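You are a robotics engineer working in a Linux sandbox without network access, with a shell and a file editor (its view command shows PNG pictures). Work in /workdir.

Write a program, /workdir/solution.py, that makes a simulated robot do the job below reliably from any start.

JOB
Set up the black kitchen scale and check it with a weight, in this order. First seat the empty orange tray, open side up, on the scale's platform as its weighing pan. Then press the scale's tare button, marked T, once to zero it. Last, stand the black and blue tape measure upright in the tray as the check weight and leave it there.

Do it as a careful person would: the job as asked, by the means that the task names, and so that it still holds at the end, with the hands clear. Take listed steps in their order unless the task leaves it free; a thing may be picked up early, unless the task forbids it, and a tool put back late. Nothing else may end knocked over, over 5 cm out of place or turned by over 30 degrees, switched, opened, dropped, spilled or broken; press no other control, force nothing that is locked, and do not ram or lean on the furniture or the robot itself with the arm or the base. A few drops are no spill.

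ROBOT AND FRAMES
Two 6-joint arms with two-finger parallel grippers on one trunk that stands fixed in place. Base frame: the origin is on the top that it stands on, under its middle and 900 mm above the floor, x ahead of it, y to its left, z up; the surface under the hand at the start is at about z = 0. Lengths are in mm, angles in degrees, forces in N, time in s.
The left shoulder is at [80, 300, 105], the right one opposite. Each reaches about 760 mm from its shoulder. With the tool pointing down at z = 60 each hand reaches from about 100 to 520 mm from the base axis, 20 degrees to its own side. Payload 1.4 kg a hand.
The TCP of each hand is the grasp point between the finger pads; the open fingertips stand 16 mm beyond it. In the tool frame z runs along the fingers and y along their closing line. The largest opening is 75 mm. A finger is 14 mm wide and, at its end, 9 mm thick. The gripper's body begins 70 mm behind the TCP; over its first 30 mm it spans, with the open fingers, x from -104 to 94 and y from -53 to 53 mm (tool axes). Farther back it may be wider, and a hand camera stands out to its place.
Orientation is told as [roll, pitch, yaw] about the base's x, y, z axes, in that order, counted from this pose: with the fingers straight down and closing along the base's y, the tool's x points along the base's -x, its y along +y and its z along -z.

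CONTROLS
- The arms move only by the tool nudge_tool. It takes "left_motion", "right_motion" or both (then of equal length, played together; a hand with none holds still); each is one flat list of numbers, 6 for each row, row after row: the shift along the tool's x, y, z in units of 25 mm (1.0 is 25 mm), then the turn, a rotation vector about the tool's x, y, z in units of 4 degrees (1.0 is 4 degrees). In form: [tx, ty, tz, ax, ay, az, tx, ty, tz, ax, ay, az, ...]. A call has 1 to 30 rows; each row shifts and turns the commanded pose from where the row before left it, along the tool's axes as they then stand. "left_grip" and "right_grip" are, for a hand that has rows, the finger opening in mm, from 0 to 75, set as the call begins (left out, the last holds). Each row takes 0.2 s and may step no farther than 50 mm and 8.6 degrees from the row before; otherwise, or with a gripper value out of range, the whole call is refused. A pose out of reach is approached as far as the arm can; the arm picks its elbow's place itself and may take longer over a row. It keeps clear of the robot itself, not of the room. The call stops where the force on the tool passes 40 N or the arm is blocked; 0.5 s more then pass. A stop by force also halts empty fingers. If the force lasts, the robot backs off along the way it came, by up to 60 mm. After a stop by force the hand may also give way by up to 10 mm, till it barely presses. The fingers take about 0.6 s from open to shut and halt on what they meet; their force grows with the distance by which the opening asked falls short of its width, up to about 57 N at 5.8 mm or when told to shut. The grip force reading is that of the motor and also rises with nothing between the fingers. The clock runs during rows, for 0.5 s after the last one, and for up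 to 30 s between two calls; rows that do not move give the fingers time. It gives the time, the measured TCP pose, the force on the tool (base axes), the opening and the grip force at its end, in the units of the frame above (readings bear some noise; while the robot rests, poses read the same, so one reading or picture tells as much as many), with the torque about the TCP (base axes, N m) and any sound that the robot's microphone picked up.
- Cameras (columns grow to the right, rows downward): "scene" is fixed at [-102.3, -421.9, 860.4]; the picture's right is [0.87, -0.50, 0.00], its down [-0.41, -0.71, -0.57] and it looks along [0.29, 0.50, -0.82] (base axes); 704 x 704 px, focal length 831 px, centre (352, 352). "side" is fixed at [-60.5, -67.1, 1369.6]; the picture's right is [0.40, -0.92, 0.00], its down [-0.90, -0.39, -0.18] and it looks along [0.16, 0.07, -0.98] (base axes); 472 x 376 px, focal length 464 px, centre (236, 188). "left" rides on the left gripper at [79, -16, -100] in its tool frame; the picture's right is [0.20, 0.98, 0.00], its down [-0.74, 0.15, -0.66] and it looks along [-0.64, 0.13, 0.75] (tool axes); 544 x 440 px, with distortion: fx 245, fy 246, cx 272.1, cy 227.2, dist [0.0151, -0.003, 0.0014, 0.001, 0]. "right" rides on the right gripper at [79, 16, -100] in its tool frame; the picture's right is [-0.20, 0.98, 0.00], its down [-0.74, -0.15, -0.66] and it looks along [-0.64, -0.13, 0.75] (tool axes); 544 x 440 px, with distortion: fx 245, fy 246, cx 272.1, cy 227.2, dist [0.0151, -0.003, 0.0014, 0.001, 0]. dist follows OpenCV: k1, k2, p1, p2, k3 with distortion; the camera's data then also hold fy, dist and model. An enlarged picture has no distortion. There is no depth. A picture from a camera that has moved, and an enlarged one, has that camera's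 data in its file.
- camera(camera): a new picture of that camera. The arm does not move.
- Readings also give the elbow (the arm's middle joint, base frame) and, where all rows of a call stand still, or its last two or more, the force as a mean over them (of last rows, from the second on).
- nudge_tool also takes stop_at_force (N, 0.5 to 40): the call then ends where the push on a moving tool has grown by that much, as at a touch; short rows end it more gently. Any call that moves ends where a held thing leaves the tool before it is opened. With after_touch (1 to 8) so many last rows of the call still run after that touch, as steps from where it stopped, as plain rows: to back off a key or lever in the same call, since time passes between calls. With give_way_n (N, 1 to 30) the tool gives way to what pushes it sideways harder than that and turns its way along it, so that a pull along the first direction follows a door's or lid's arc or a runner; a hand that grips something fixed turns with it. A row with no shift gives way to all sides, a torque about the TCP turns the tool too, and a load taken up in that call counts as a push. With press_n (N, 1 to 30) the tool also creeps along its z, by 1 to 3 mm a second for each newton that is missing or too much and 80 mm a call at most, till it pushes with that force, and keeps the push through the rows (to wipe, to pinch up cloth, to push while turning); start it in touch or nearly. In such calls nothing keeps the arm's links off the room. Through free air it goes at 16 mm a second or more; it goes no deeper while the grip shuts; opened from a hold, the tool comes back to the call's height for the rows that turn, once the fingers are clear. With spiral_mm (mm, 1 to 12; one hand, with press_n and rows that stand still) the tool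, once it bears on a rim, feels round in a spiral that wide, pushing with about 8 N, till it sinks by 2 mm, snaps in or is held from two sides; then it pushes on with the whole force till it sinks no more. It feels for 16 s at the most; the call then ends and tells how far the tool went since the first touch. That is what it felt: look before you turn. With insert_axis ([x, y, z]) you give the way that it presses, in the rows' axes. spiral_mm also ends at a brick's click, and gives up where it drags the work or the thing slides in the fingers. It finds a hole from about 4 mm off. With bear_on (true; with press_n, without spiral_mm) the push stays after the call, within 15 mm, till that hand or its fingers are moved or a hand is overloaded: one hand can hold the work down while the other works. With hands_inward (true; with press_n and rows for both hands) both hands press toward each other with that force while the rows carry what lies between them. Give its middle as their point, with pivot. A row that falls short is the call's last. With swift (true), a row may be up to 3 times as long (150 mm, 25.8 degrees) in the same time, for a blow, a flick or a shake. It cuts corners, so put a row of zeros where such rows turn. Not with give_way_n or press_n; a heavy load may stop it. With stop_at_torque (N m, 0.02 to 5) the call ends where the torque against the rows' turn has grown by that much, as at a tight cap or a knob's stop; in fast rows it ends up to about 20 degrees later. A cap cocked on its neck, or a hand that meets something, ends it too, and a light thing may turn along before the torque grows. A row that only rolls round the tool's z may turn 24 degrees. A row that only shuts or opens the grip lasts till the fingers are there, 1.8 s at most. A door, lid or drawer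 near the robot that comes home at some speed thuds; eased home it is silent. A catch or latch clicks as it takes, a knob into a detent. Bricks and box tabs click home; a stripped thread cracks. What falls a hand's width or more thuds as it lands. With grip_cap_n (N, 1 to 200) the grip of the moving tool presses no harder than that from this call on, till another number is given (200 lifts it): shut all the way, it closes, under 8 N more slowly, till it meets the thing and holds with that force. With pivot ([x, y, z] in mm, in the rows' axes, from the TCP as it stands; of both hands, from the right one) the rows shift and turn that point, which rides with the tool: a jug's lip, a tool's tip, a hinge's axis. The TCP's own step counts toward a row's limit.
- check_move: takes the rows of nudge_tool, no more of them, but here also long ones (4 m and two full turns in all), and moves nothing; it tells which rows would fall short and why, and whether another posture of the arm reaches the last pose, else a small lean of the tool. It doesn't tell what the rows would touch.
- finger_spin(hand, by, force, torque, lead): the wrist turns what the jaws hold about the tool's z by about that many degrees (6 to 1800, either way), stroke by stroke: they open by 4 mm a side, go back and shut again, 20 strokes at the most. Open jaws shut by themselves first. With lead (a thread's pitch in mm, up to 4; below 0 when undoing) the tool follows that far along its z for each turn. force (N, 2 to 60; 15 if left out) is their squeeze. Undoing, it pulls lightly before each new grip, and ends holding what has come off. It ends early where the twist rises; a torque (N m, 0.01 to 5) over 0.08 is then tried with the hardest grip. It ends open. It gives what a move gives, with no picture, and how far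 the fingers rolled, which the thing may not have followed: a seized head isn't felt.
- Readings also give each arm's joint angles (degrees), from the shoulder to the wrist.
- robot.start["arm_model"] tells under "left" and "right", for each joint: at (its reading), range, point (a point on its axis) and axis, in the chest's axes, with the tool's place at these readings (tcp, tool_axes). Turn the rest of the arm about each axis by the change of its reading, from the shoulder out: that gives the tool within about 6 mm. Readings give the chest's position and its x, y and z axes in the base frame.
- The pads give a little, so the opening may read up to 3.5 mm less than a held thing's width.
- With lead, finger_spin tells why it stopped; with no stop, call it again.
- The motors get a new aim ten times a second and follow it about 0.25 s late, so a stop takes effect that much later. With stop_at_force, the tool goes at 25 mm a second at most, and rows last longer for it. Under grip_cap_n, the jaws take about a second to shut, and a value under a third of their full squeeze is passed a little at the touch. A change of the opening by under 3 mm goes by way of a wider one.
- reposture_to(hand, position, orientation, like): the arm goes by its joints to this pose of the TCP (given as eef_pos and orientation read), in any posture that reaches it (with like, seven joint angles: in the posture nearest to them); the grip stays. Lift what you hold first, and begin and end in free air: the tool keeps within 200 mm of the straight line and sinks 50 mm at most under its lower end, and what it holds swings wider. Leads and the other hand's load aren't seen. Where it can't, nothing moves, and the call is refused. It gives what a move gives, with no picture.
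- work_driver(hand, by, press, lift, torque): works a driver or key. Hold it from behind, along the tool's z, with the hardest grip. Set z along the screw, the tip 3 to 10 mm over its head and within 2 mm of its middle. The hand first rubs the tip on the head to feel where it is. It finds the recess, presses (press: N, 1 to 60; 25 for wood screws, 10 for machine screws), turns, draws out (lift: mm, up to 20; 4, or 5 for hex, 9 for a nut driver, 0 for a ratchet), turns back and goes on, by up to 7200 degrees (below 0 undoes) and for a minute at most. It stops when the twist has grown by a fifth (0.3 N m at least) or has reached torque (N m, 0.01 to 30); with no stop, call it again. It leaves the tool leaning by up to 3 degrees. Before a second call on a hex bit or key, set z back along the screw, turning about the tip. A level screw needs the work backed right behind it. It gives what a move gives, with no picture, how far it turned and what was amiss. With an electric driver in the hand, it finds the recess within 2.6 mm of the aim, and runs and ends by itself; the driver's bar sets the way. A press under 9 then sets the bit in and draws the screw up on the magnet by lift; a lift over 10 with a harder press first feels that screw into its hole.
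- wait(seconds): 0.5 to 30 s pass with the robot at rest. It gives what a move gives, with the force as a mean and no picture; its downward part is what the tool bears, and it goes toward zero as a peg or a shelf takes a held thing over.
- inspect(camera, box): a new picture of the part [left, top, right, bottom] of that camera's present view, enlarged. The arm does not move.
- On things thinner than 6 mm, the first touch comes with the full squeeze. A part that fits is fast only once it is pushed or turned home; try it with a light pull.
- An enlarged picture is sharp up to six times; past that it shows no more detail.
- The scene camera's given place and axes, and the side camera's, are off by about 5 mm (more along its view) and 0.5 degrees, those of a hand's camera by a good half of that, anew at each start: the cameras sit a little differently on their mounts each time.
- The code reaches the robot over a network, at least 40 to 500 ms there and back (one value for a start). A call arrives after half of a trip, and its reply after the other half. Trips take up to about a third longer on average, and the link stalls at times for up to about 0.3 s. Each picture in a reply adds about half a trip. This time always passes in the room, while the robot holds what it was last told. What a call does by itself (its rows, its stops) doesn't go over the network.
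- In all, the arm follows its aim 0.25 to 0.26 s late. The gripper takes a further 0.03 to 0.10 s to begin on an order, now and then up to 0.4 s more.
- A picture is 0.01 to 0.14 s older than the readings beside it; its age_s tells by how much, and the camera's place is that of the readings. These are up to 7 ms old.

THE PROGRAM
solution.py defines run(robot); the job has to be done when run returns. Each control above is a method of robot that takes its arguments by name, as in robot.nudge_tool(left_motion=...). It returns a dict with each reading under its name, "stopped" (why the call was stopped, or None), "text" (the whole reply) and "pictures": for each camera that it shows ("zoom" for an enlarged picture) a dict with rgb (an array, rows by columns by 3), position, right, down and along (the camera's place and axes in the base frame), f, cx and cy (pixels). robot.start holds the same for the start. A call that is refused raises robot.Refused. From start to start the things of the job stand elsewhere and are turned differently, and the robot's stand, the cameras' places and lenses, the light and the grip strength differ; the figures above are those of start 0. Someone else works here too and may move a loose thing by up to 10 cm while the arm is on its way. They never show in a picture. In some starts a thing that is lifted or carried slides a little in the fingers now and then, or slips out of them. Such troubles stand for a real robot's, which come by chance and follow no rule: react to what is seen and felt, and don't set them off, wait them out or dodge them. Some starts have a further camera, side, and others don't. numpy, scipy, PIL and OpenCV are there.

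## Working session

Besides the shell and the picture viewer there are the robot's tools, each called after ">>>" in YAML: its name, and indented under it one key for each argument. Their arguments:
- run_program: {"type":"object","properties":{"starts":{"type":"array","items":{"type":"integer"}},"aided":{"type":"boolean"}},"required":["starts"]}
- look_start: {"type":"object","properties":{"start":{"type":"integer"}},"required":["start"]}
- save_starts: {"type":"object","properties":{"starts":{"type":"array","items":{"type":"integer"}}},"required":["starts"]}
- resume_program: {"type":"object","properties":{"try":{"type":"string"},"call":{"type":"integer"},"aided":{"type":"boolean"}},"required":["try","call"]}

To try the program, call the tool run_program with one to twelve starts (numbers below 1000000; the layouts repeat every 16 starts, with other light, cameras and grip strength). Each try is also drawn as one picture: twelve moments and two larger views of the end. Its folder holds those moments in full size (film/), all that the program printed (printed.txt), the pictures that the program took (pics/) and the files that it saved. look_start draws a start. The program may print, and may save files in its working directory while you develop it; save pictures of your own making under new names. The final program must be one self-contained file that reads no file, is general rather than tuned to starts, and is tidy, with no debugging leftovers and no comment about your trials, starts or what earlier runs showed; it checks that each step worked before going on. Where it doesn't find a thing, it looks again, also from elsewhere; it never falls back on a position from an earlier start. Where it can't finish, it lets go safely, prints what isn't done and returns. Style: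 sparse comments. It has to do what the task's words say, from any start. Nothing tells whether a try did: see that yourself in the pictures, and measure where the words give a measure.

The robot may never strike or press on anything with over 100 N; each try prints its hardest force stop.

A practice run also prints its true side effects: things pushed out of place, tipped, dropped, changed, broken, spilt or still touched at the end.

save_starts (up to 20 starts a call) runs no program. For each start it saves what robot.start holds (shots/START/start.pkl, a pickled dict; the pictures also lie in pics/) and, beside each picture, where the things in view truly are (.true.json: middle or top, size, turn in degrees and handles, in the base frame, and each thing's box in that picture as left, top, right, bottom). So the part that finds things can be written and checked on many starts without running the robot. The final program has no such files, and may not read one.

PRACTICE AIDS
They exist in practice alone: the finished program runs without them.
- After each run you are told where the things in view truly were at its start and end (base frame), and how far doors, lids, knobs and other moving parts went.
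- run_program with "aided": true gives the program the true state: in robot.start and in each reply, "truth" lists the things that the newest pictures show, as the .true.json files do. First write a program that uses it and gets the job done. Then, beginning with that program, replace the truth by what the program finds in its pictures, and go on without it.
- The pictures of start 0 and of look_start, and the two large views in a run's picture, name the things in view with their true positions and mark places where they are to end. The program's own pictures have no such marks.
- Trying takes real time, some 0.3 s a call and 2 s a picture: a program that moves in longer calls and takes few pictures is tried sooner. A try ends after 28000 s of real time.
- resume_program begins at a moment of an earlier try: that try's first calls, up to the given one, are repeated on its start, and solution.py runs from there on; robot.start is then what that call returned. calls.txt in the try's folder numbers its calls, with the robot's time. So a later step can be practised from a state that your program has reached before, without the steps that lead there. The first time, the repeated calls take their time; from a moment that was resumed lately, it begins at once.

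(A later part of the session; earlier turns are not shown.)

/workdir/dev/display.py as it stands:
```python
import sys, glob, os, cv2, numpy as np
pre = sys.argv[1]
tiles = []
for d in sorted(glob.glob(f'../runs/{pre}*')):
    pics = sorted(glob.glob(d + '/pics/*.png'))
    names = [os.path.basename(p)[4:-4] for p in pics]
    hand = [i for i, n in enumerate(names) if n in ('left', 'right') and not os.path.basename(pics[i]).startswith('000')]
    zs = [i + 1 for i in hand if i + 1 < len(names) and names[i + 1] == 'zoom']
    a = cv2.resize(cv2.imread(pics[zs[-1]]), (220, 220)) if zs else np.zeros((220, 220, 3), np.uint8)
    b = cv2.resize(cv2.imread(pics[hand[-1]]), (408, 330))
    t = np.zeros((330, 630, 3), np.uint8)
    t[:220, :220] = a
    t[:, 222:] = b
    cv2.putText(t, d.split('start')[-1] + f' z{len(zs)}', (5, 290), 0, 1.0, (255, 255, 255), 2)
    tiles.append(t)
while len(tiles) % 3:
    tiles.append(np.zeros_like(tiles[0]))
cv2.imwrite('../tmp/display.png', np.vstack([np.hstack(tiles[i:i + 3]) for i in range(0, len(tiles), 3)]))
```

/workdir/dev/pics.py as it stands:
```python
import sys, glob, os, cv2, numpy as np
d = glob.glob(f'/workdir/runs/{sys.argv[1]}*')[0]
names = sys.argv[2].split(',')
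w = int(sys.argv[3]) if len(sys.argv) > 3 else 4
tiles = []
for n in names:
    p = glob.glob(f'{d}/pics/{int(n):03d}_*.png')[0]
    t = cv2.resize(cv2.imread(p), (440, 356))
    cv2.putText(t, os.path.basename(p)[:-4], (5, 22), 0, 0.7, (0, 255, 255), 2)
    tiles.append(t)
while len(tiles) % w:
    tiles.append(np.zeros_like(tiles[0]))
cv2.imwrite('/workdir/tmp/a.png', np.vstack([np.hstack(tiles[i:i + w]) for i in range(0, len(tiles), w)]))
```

```bash
cd /workdir/dev; python3 display.py 056_; cmp ../solution.py final_053.py && echo same; for d in ../runs/05[3-6]_*; do if grep -q Setback $d/printed.txt; then echo $d; sed 's/^/   /' $d/printed.txt; fi; done; ls ../runs/056_start112007/pics | grep png | tr '\n' ' '
```

```text
same
../runs/053_start642
   Setback: the tray slipped out of the fingers.
   Done.
../runs/054_start652
   Setback: the tape measure slipped out of the fingers.
   Setback: the tape measure slipped out of the fingers.
   Done.
../runs/054_start654
   Setback: the tape measure slipped out of the fingers.
   Done.
../runs/054_start657
   Setback: the tape measure slipped out of the fingers.
   Done.
../runs/055_start664
   Setback: the tape measure slipped out of the fingers.
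   Done.
../runs/055_start666
   Setback: the tape measure slipped out of the fingers.
   Setback: the tape measure slipped out of the fingers.
   Done.
../runs/055_start672
   Setback: the tray is not where it was.
   Done.
../runs/056_start112007
   Setback: the tape measure slipped out of the fingers.
   Setback: the tape measure slipped out of the fingers.
   Setback: the right hand fell short.
   Setback: the tape measure is not where it was.
   Done.
../runs/056_start240009
   Setback: the tape measure slipped out of the fingers.
   Setback: the tape measure slipped out of the fingers.
   Setback: the tape measure slipped out of the fingers.
   Done.
000_left.png 000_right.png 000_scene.png 000_side.png 004_scene.png 005_zoom.png 006_zoom.png 007_zoom.png 008_zoom.png 010_zoom.png 013_right.png 016_right.png 018_right.png 023_right.png 026_right.png 033_right.png 038_right.png 050_right.png 053_right.png 055_right.png 062_right.png 063_zoom.png 068_right.png 072_right.png 083_right.png 086_right.png 088_right.png 096_right.png 099_right.png 101_right.png 141_right.png 142_scene.png 143_zoom.png 144_zoom.png 145_zoom.png 147_side.png 148_zoom.png 152_right.png 154_right.png 157_right.png 170_right.png 181_right.png 183_right.png 185_scene.png 186_zoom.png 187_zoom.png 
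```

View /workdir/tmp/display.png

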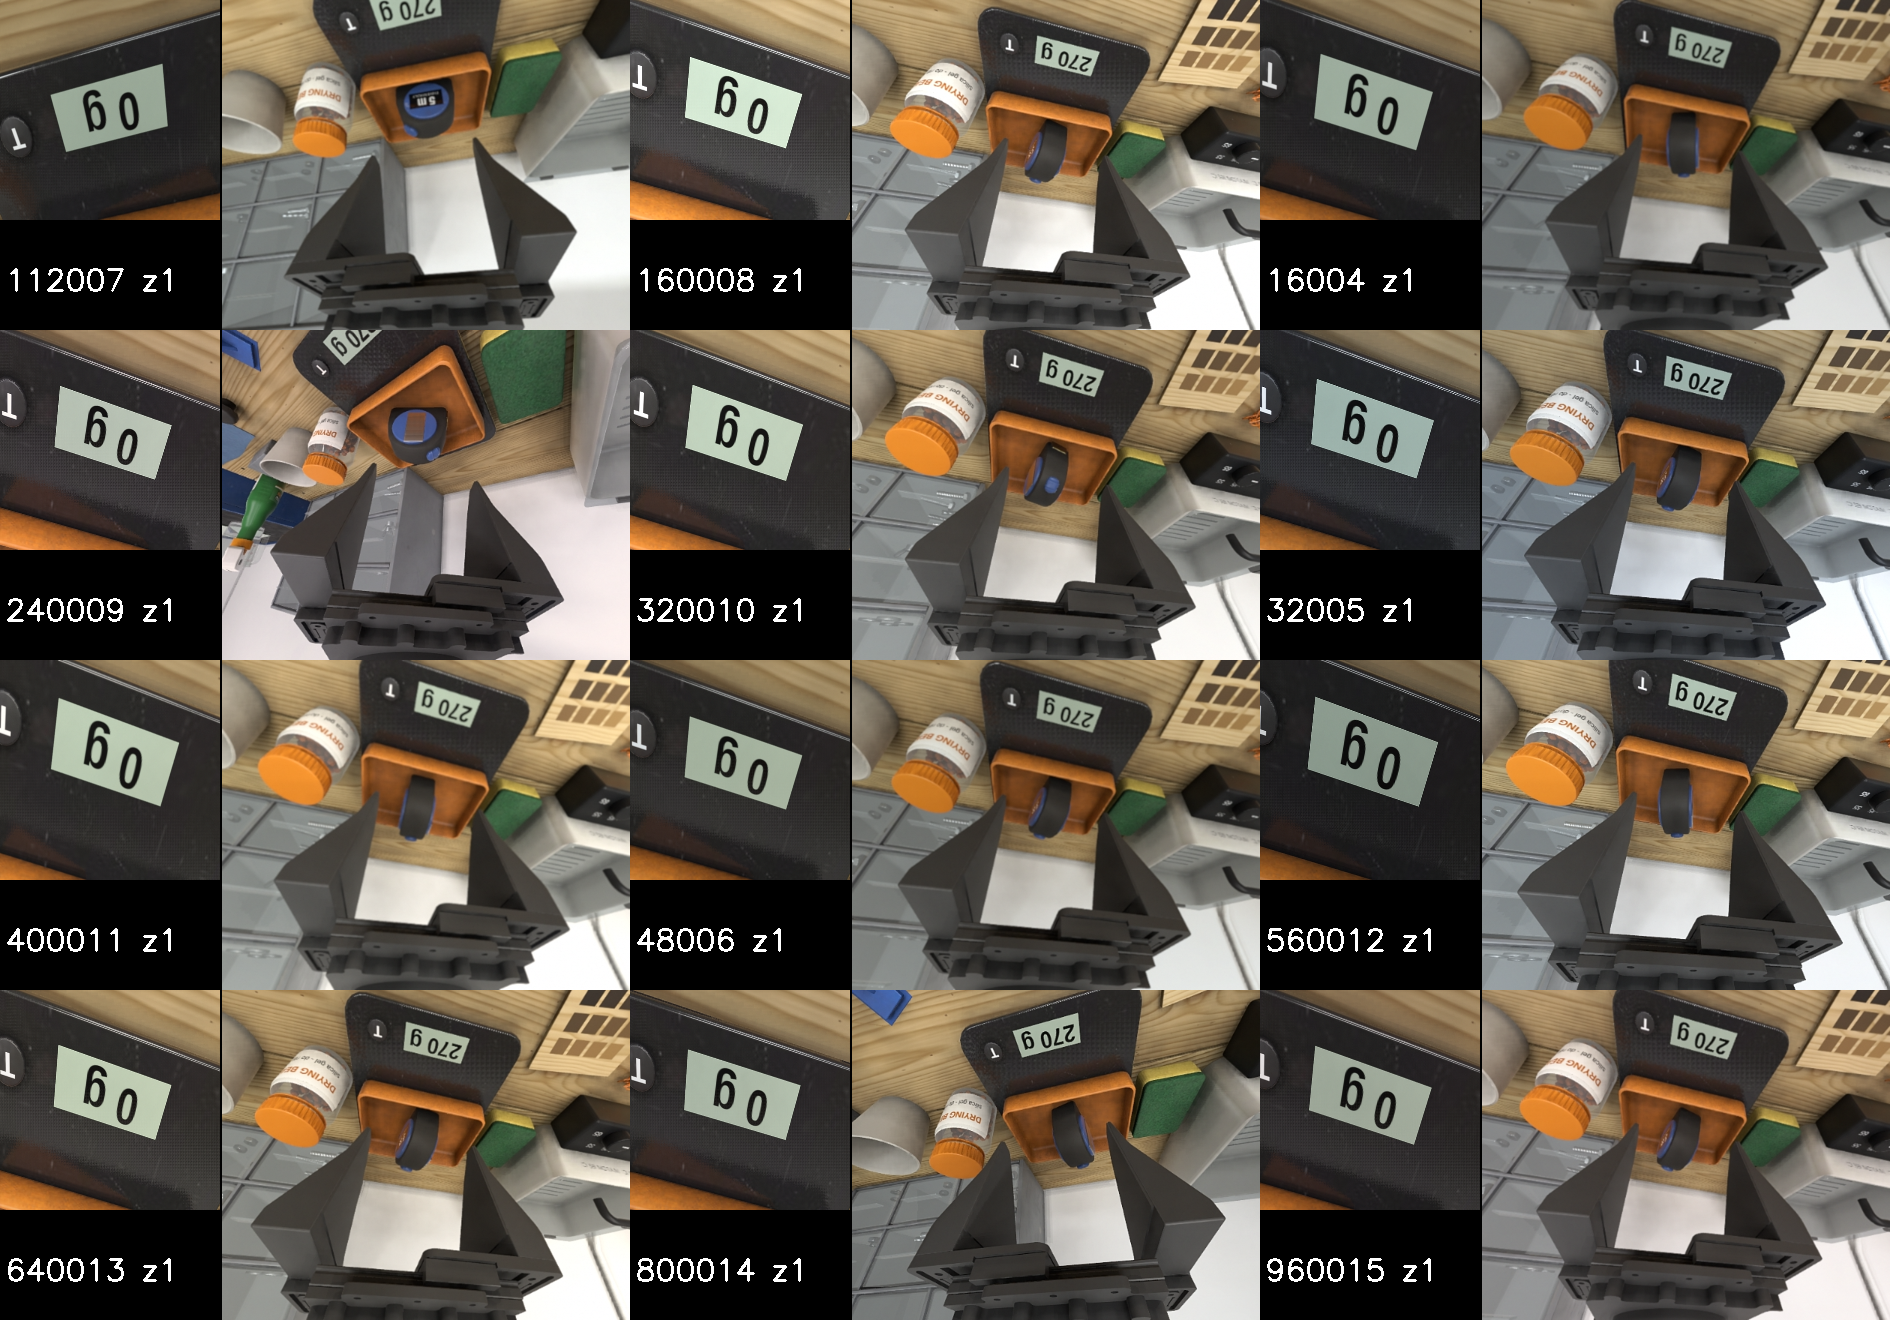

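```bash
cd /workdir/dev; python3 pics.py 056_start112007 72,83,86,88,96,99,101,141,143,152,154,157,170,181,183,186; grep -n -B8 -A3 "fell short" ../solution.py; sed -n 78,125p ../runs/056_start112007/calls.txt | tr '\n' ';'
```

```text
750-        if path is None:
751-            raise Setback(f'the {self.side} hand cannot get there')
752-        for part in np.array_split(np.array(path), math.ceil(len(path) / chunk)):
753-            stopped = self.nudge(self.rows(part)[:30], gap, **options)
754-            gap = None
755-            if stopped:
756-                raise Setback(f'the {self.side} arm was stopped: {stopped}')
757-        if apart(self.pose, forward(self.side, path[-1]))[0] > 30:
758:            raise Setback(f'the {self.side} hand fell short')
759-
760-    def go(self, T, step=20.0, gap=None, **options):
761-        self.follow(self.glide(self.pose, T, step), gap, **options)
78 225.6 s nudge_tool;79 225.9 s camera;80 227.8 s nudge_tool;81 230.1 s nudge_tool;82 232.0 s nudge_tool;83 234.1 s nudge_tool;84 237.1 s nudge_tool;85 239.2 s nudge_tool;86 240.9 s nudge_tool;87 242.0 s nudge_tool;88 243.1 s nudge_tool;89 244.2 s nudge_tool;90 245.8 s nudge_tool;91 246.9 s nudge_tool;92 248.0 s nudge_tool;93 249.7 s nudge_tool;94 250.9 s nudge_tool;95 252.6 s nudge_tool;96 254.2 s nudge_tool;97 255.3 s nudge_tool;98 257.0 s nudge_tool;99 258.1 s nudge_tool;100 259.2 s nudge_tool;101 260.2 s nudge_tool;102 261.3 s nudge_tool;103 262.4 s nudge_tool;104 263.5 s nudge_tool;105 264.6 s nudge_tool;106 265.6 s nudge_tool;107 267.5 s nudge_tool;108 268.8 s nudge_tool;109 269.9 s nudge_tool;110 271.6 s nudge_tool;111 272.7 s nudge_tool;112 273.8 s nudge_tool;113 280.7 s nudge_tool;114 283.4 s nudge_tool;115 283.8 s camera;116 290.9 s camera;117 303.4 s inspect;118 305.4 s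 inspect;119 307.2 s inspect;120 308.7 s camera;121 327.3 s inspect;122 360.2 s nudge_tool;123 360.6 s camera;124 363.0 s nudge_tool;125 363.4 s camera;
```

View /workdir/tmp/a.png

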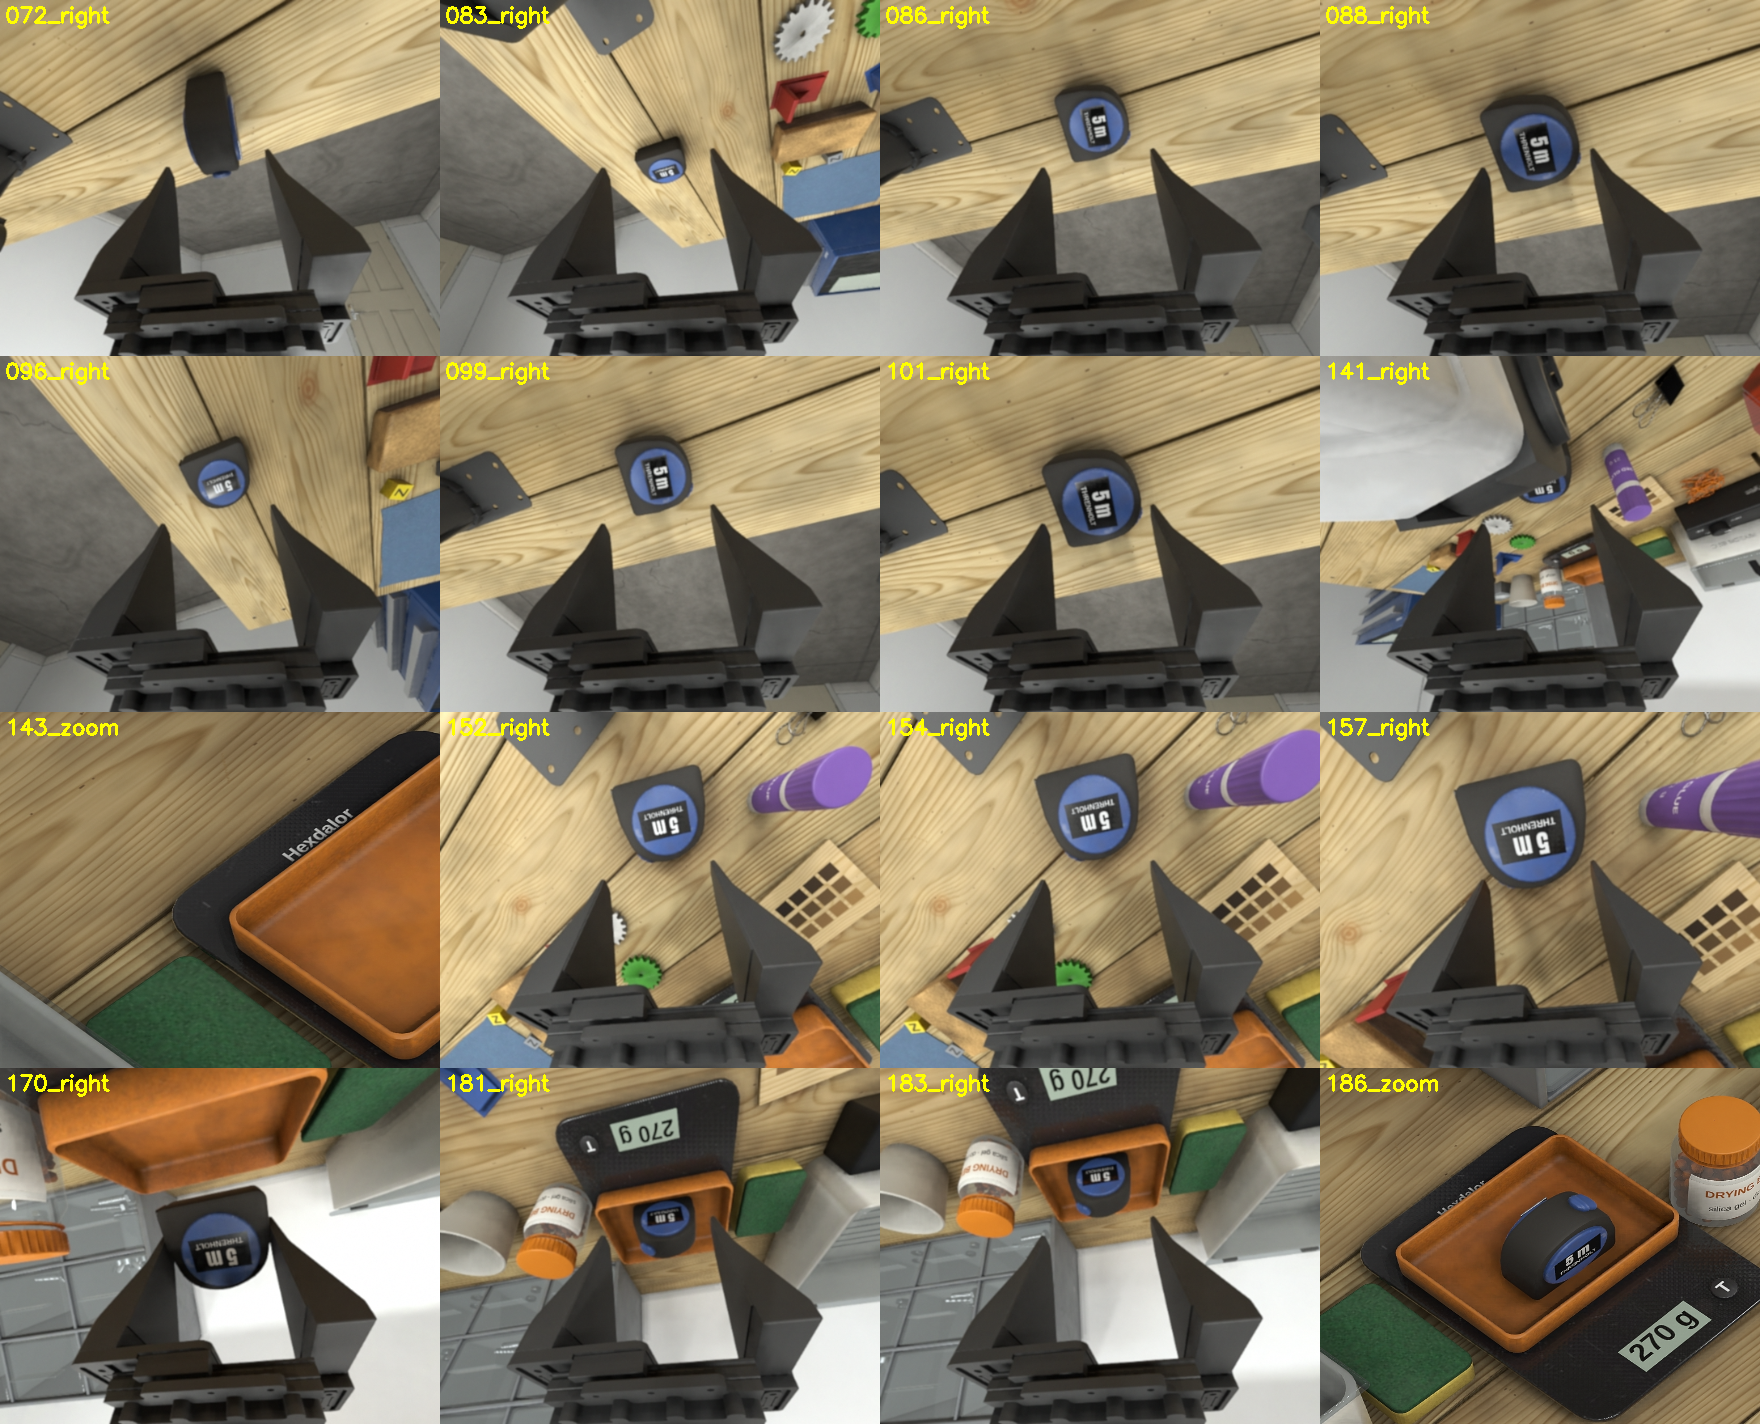

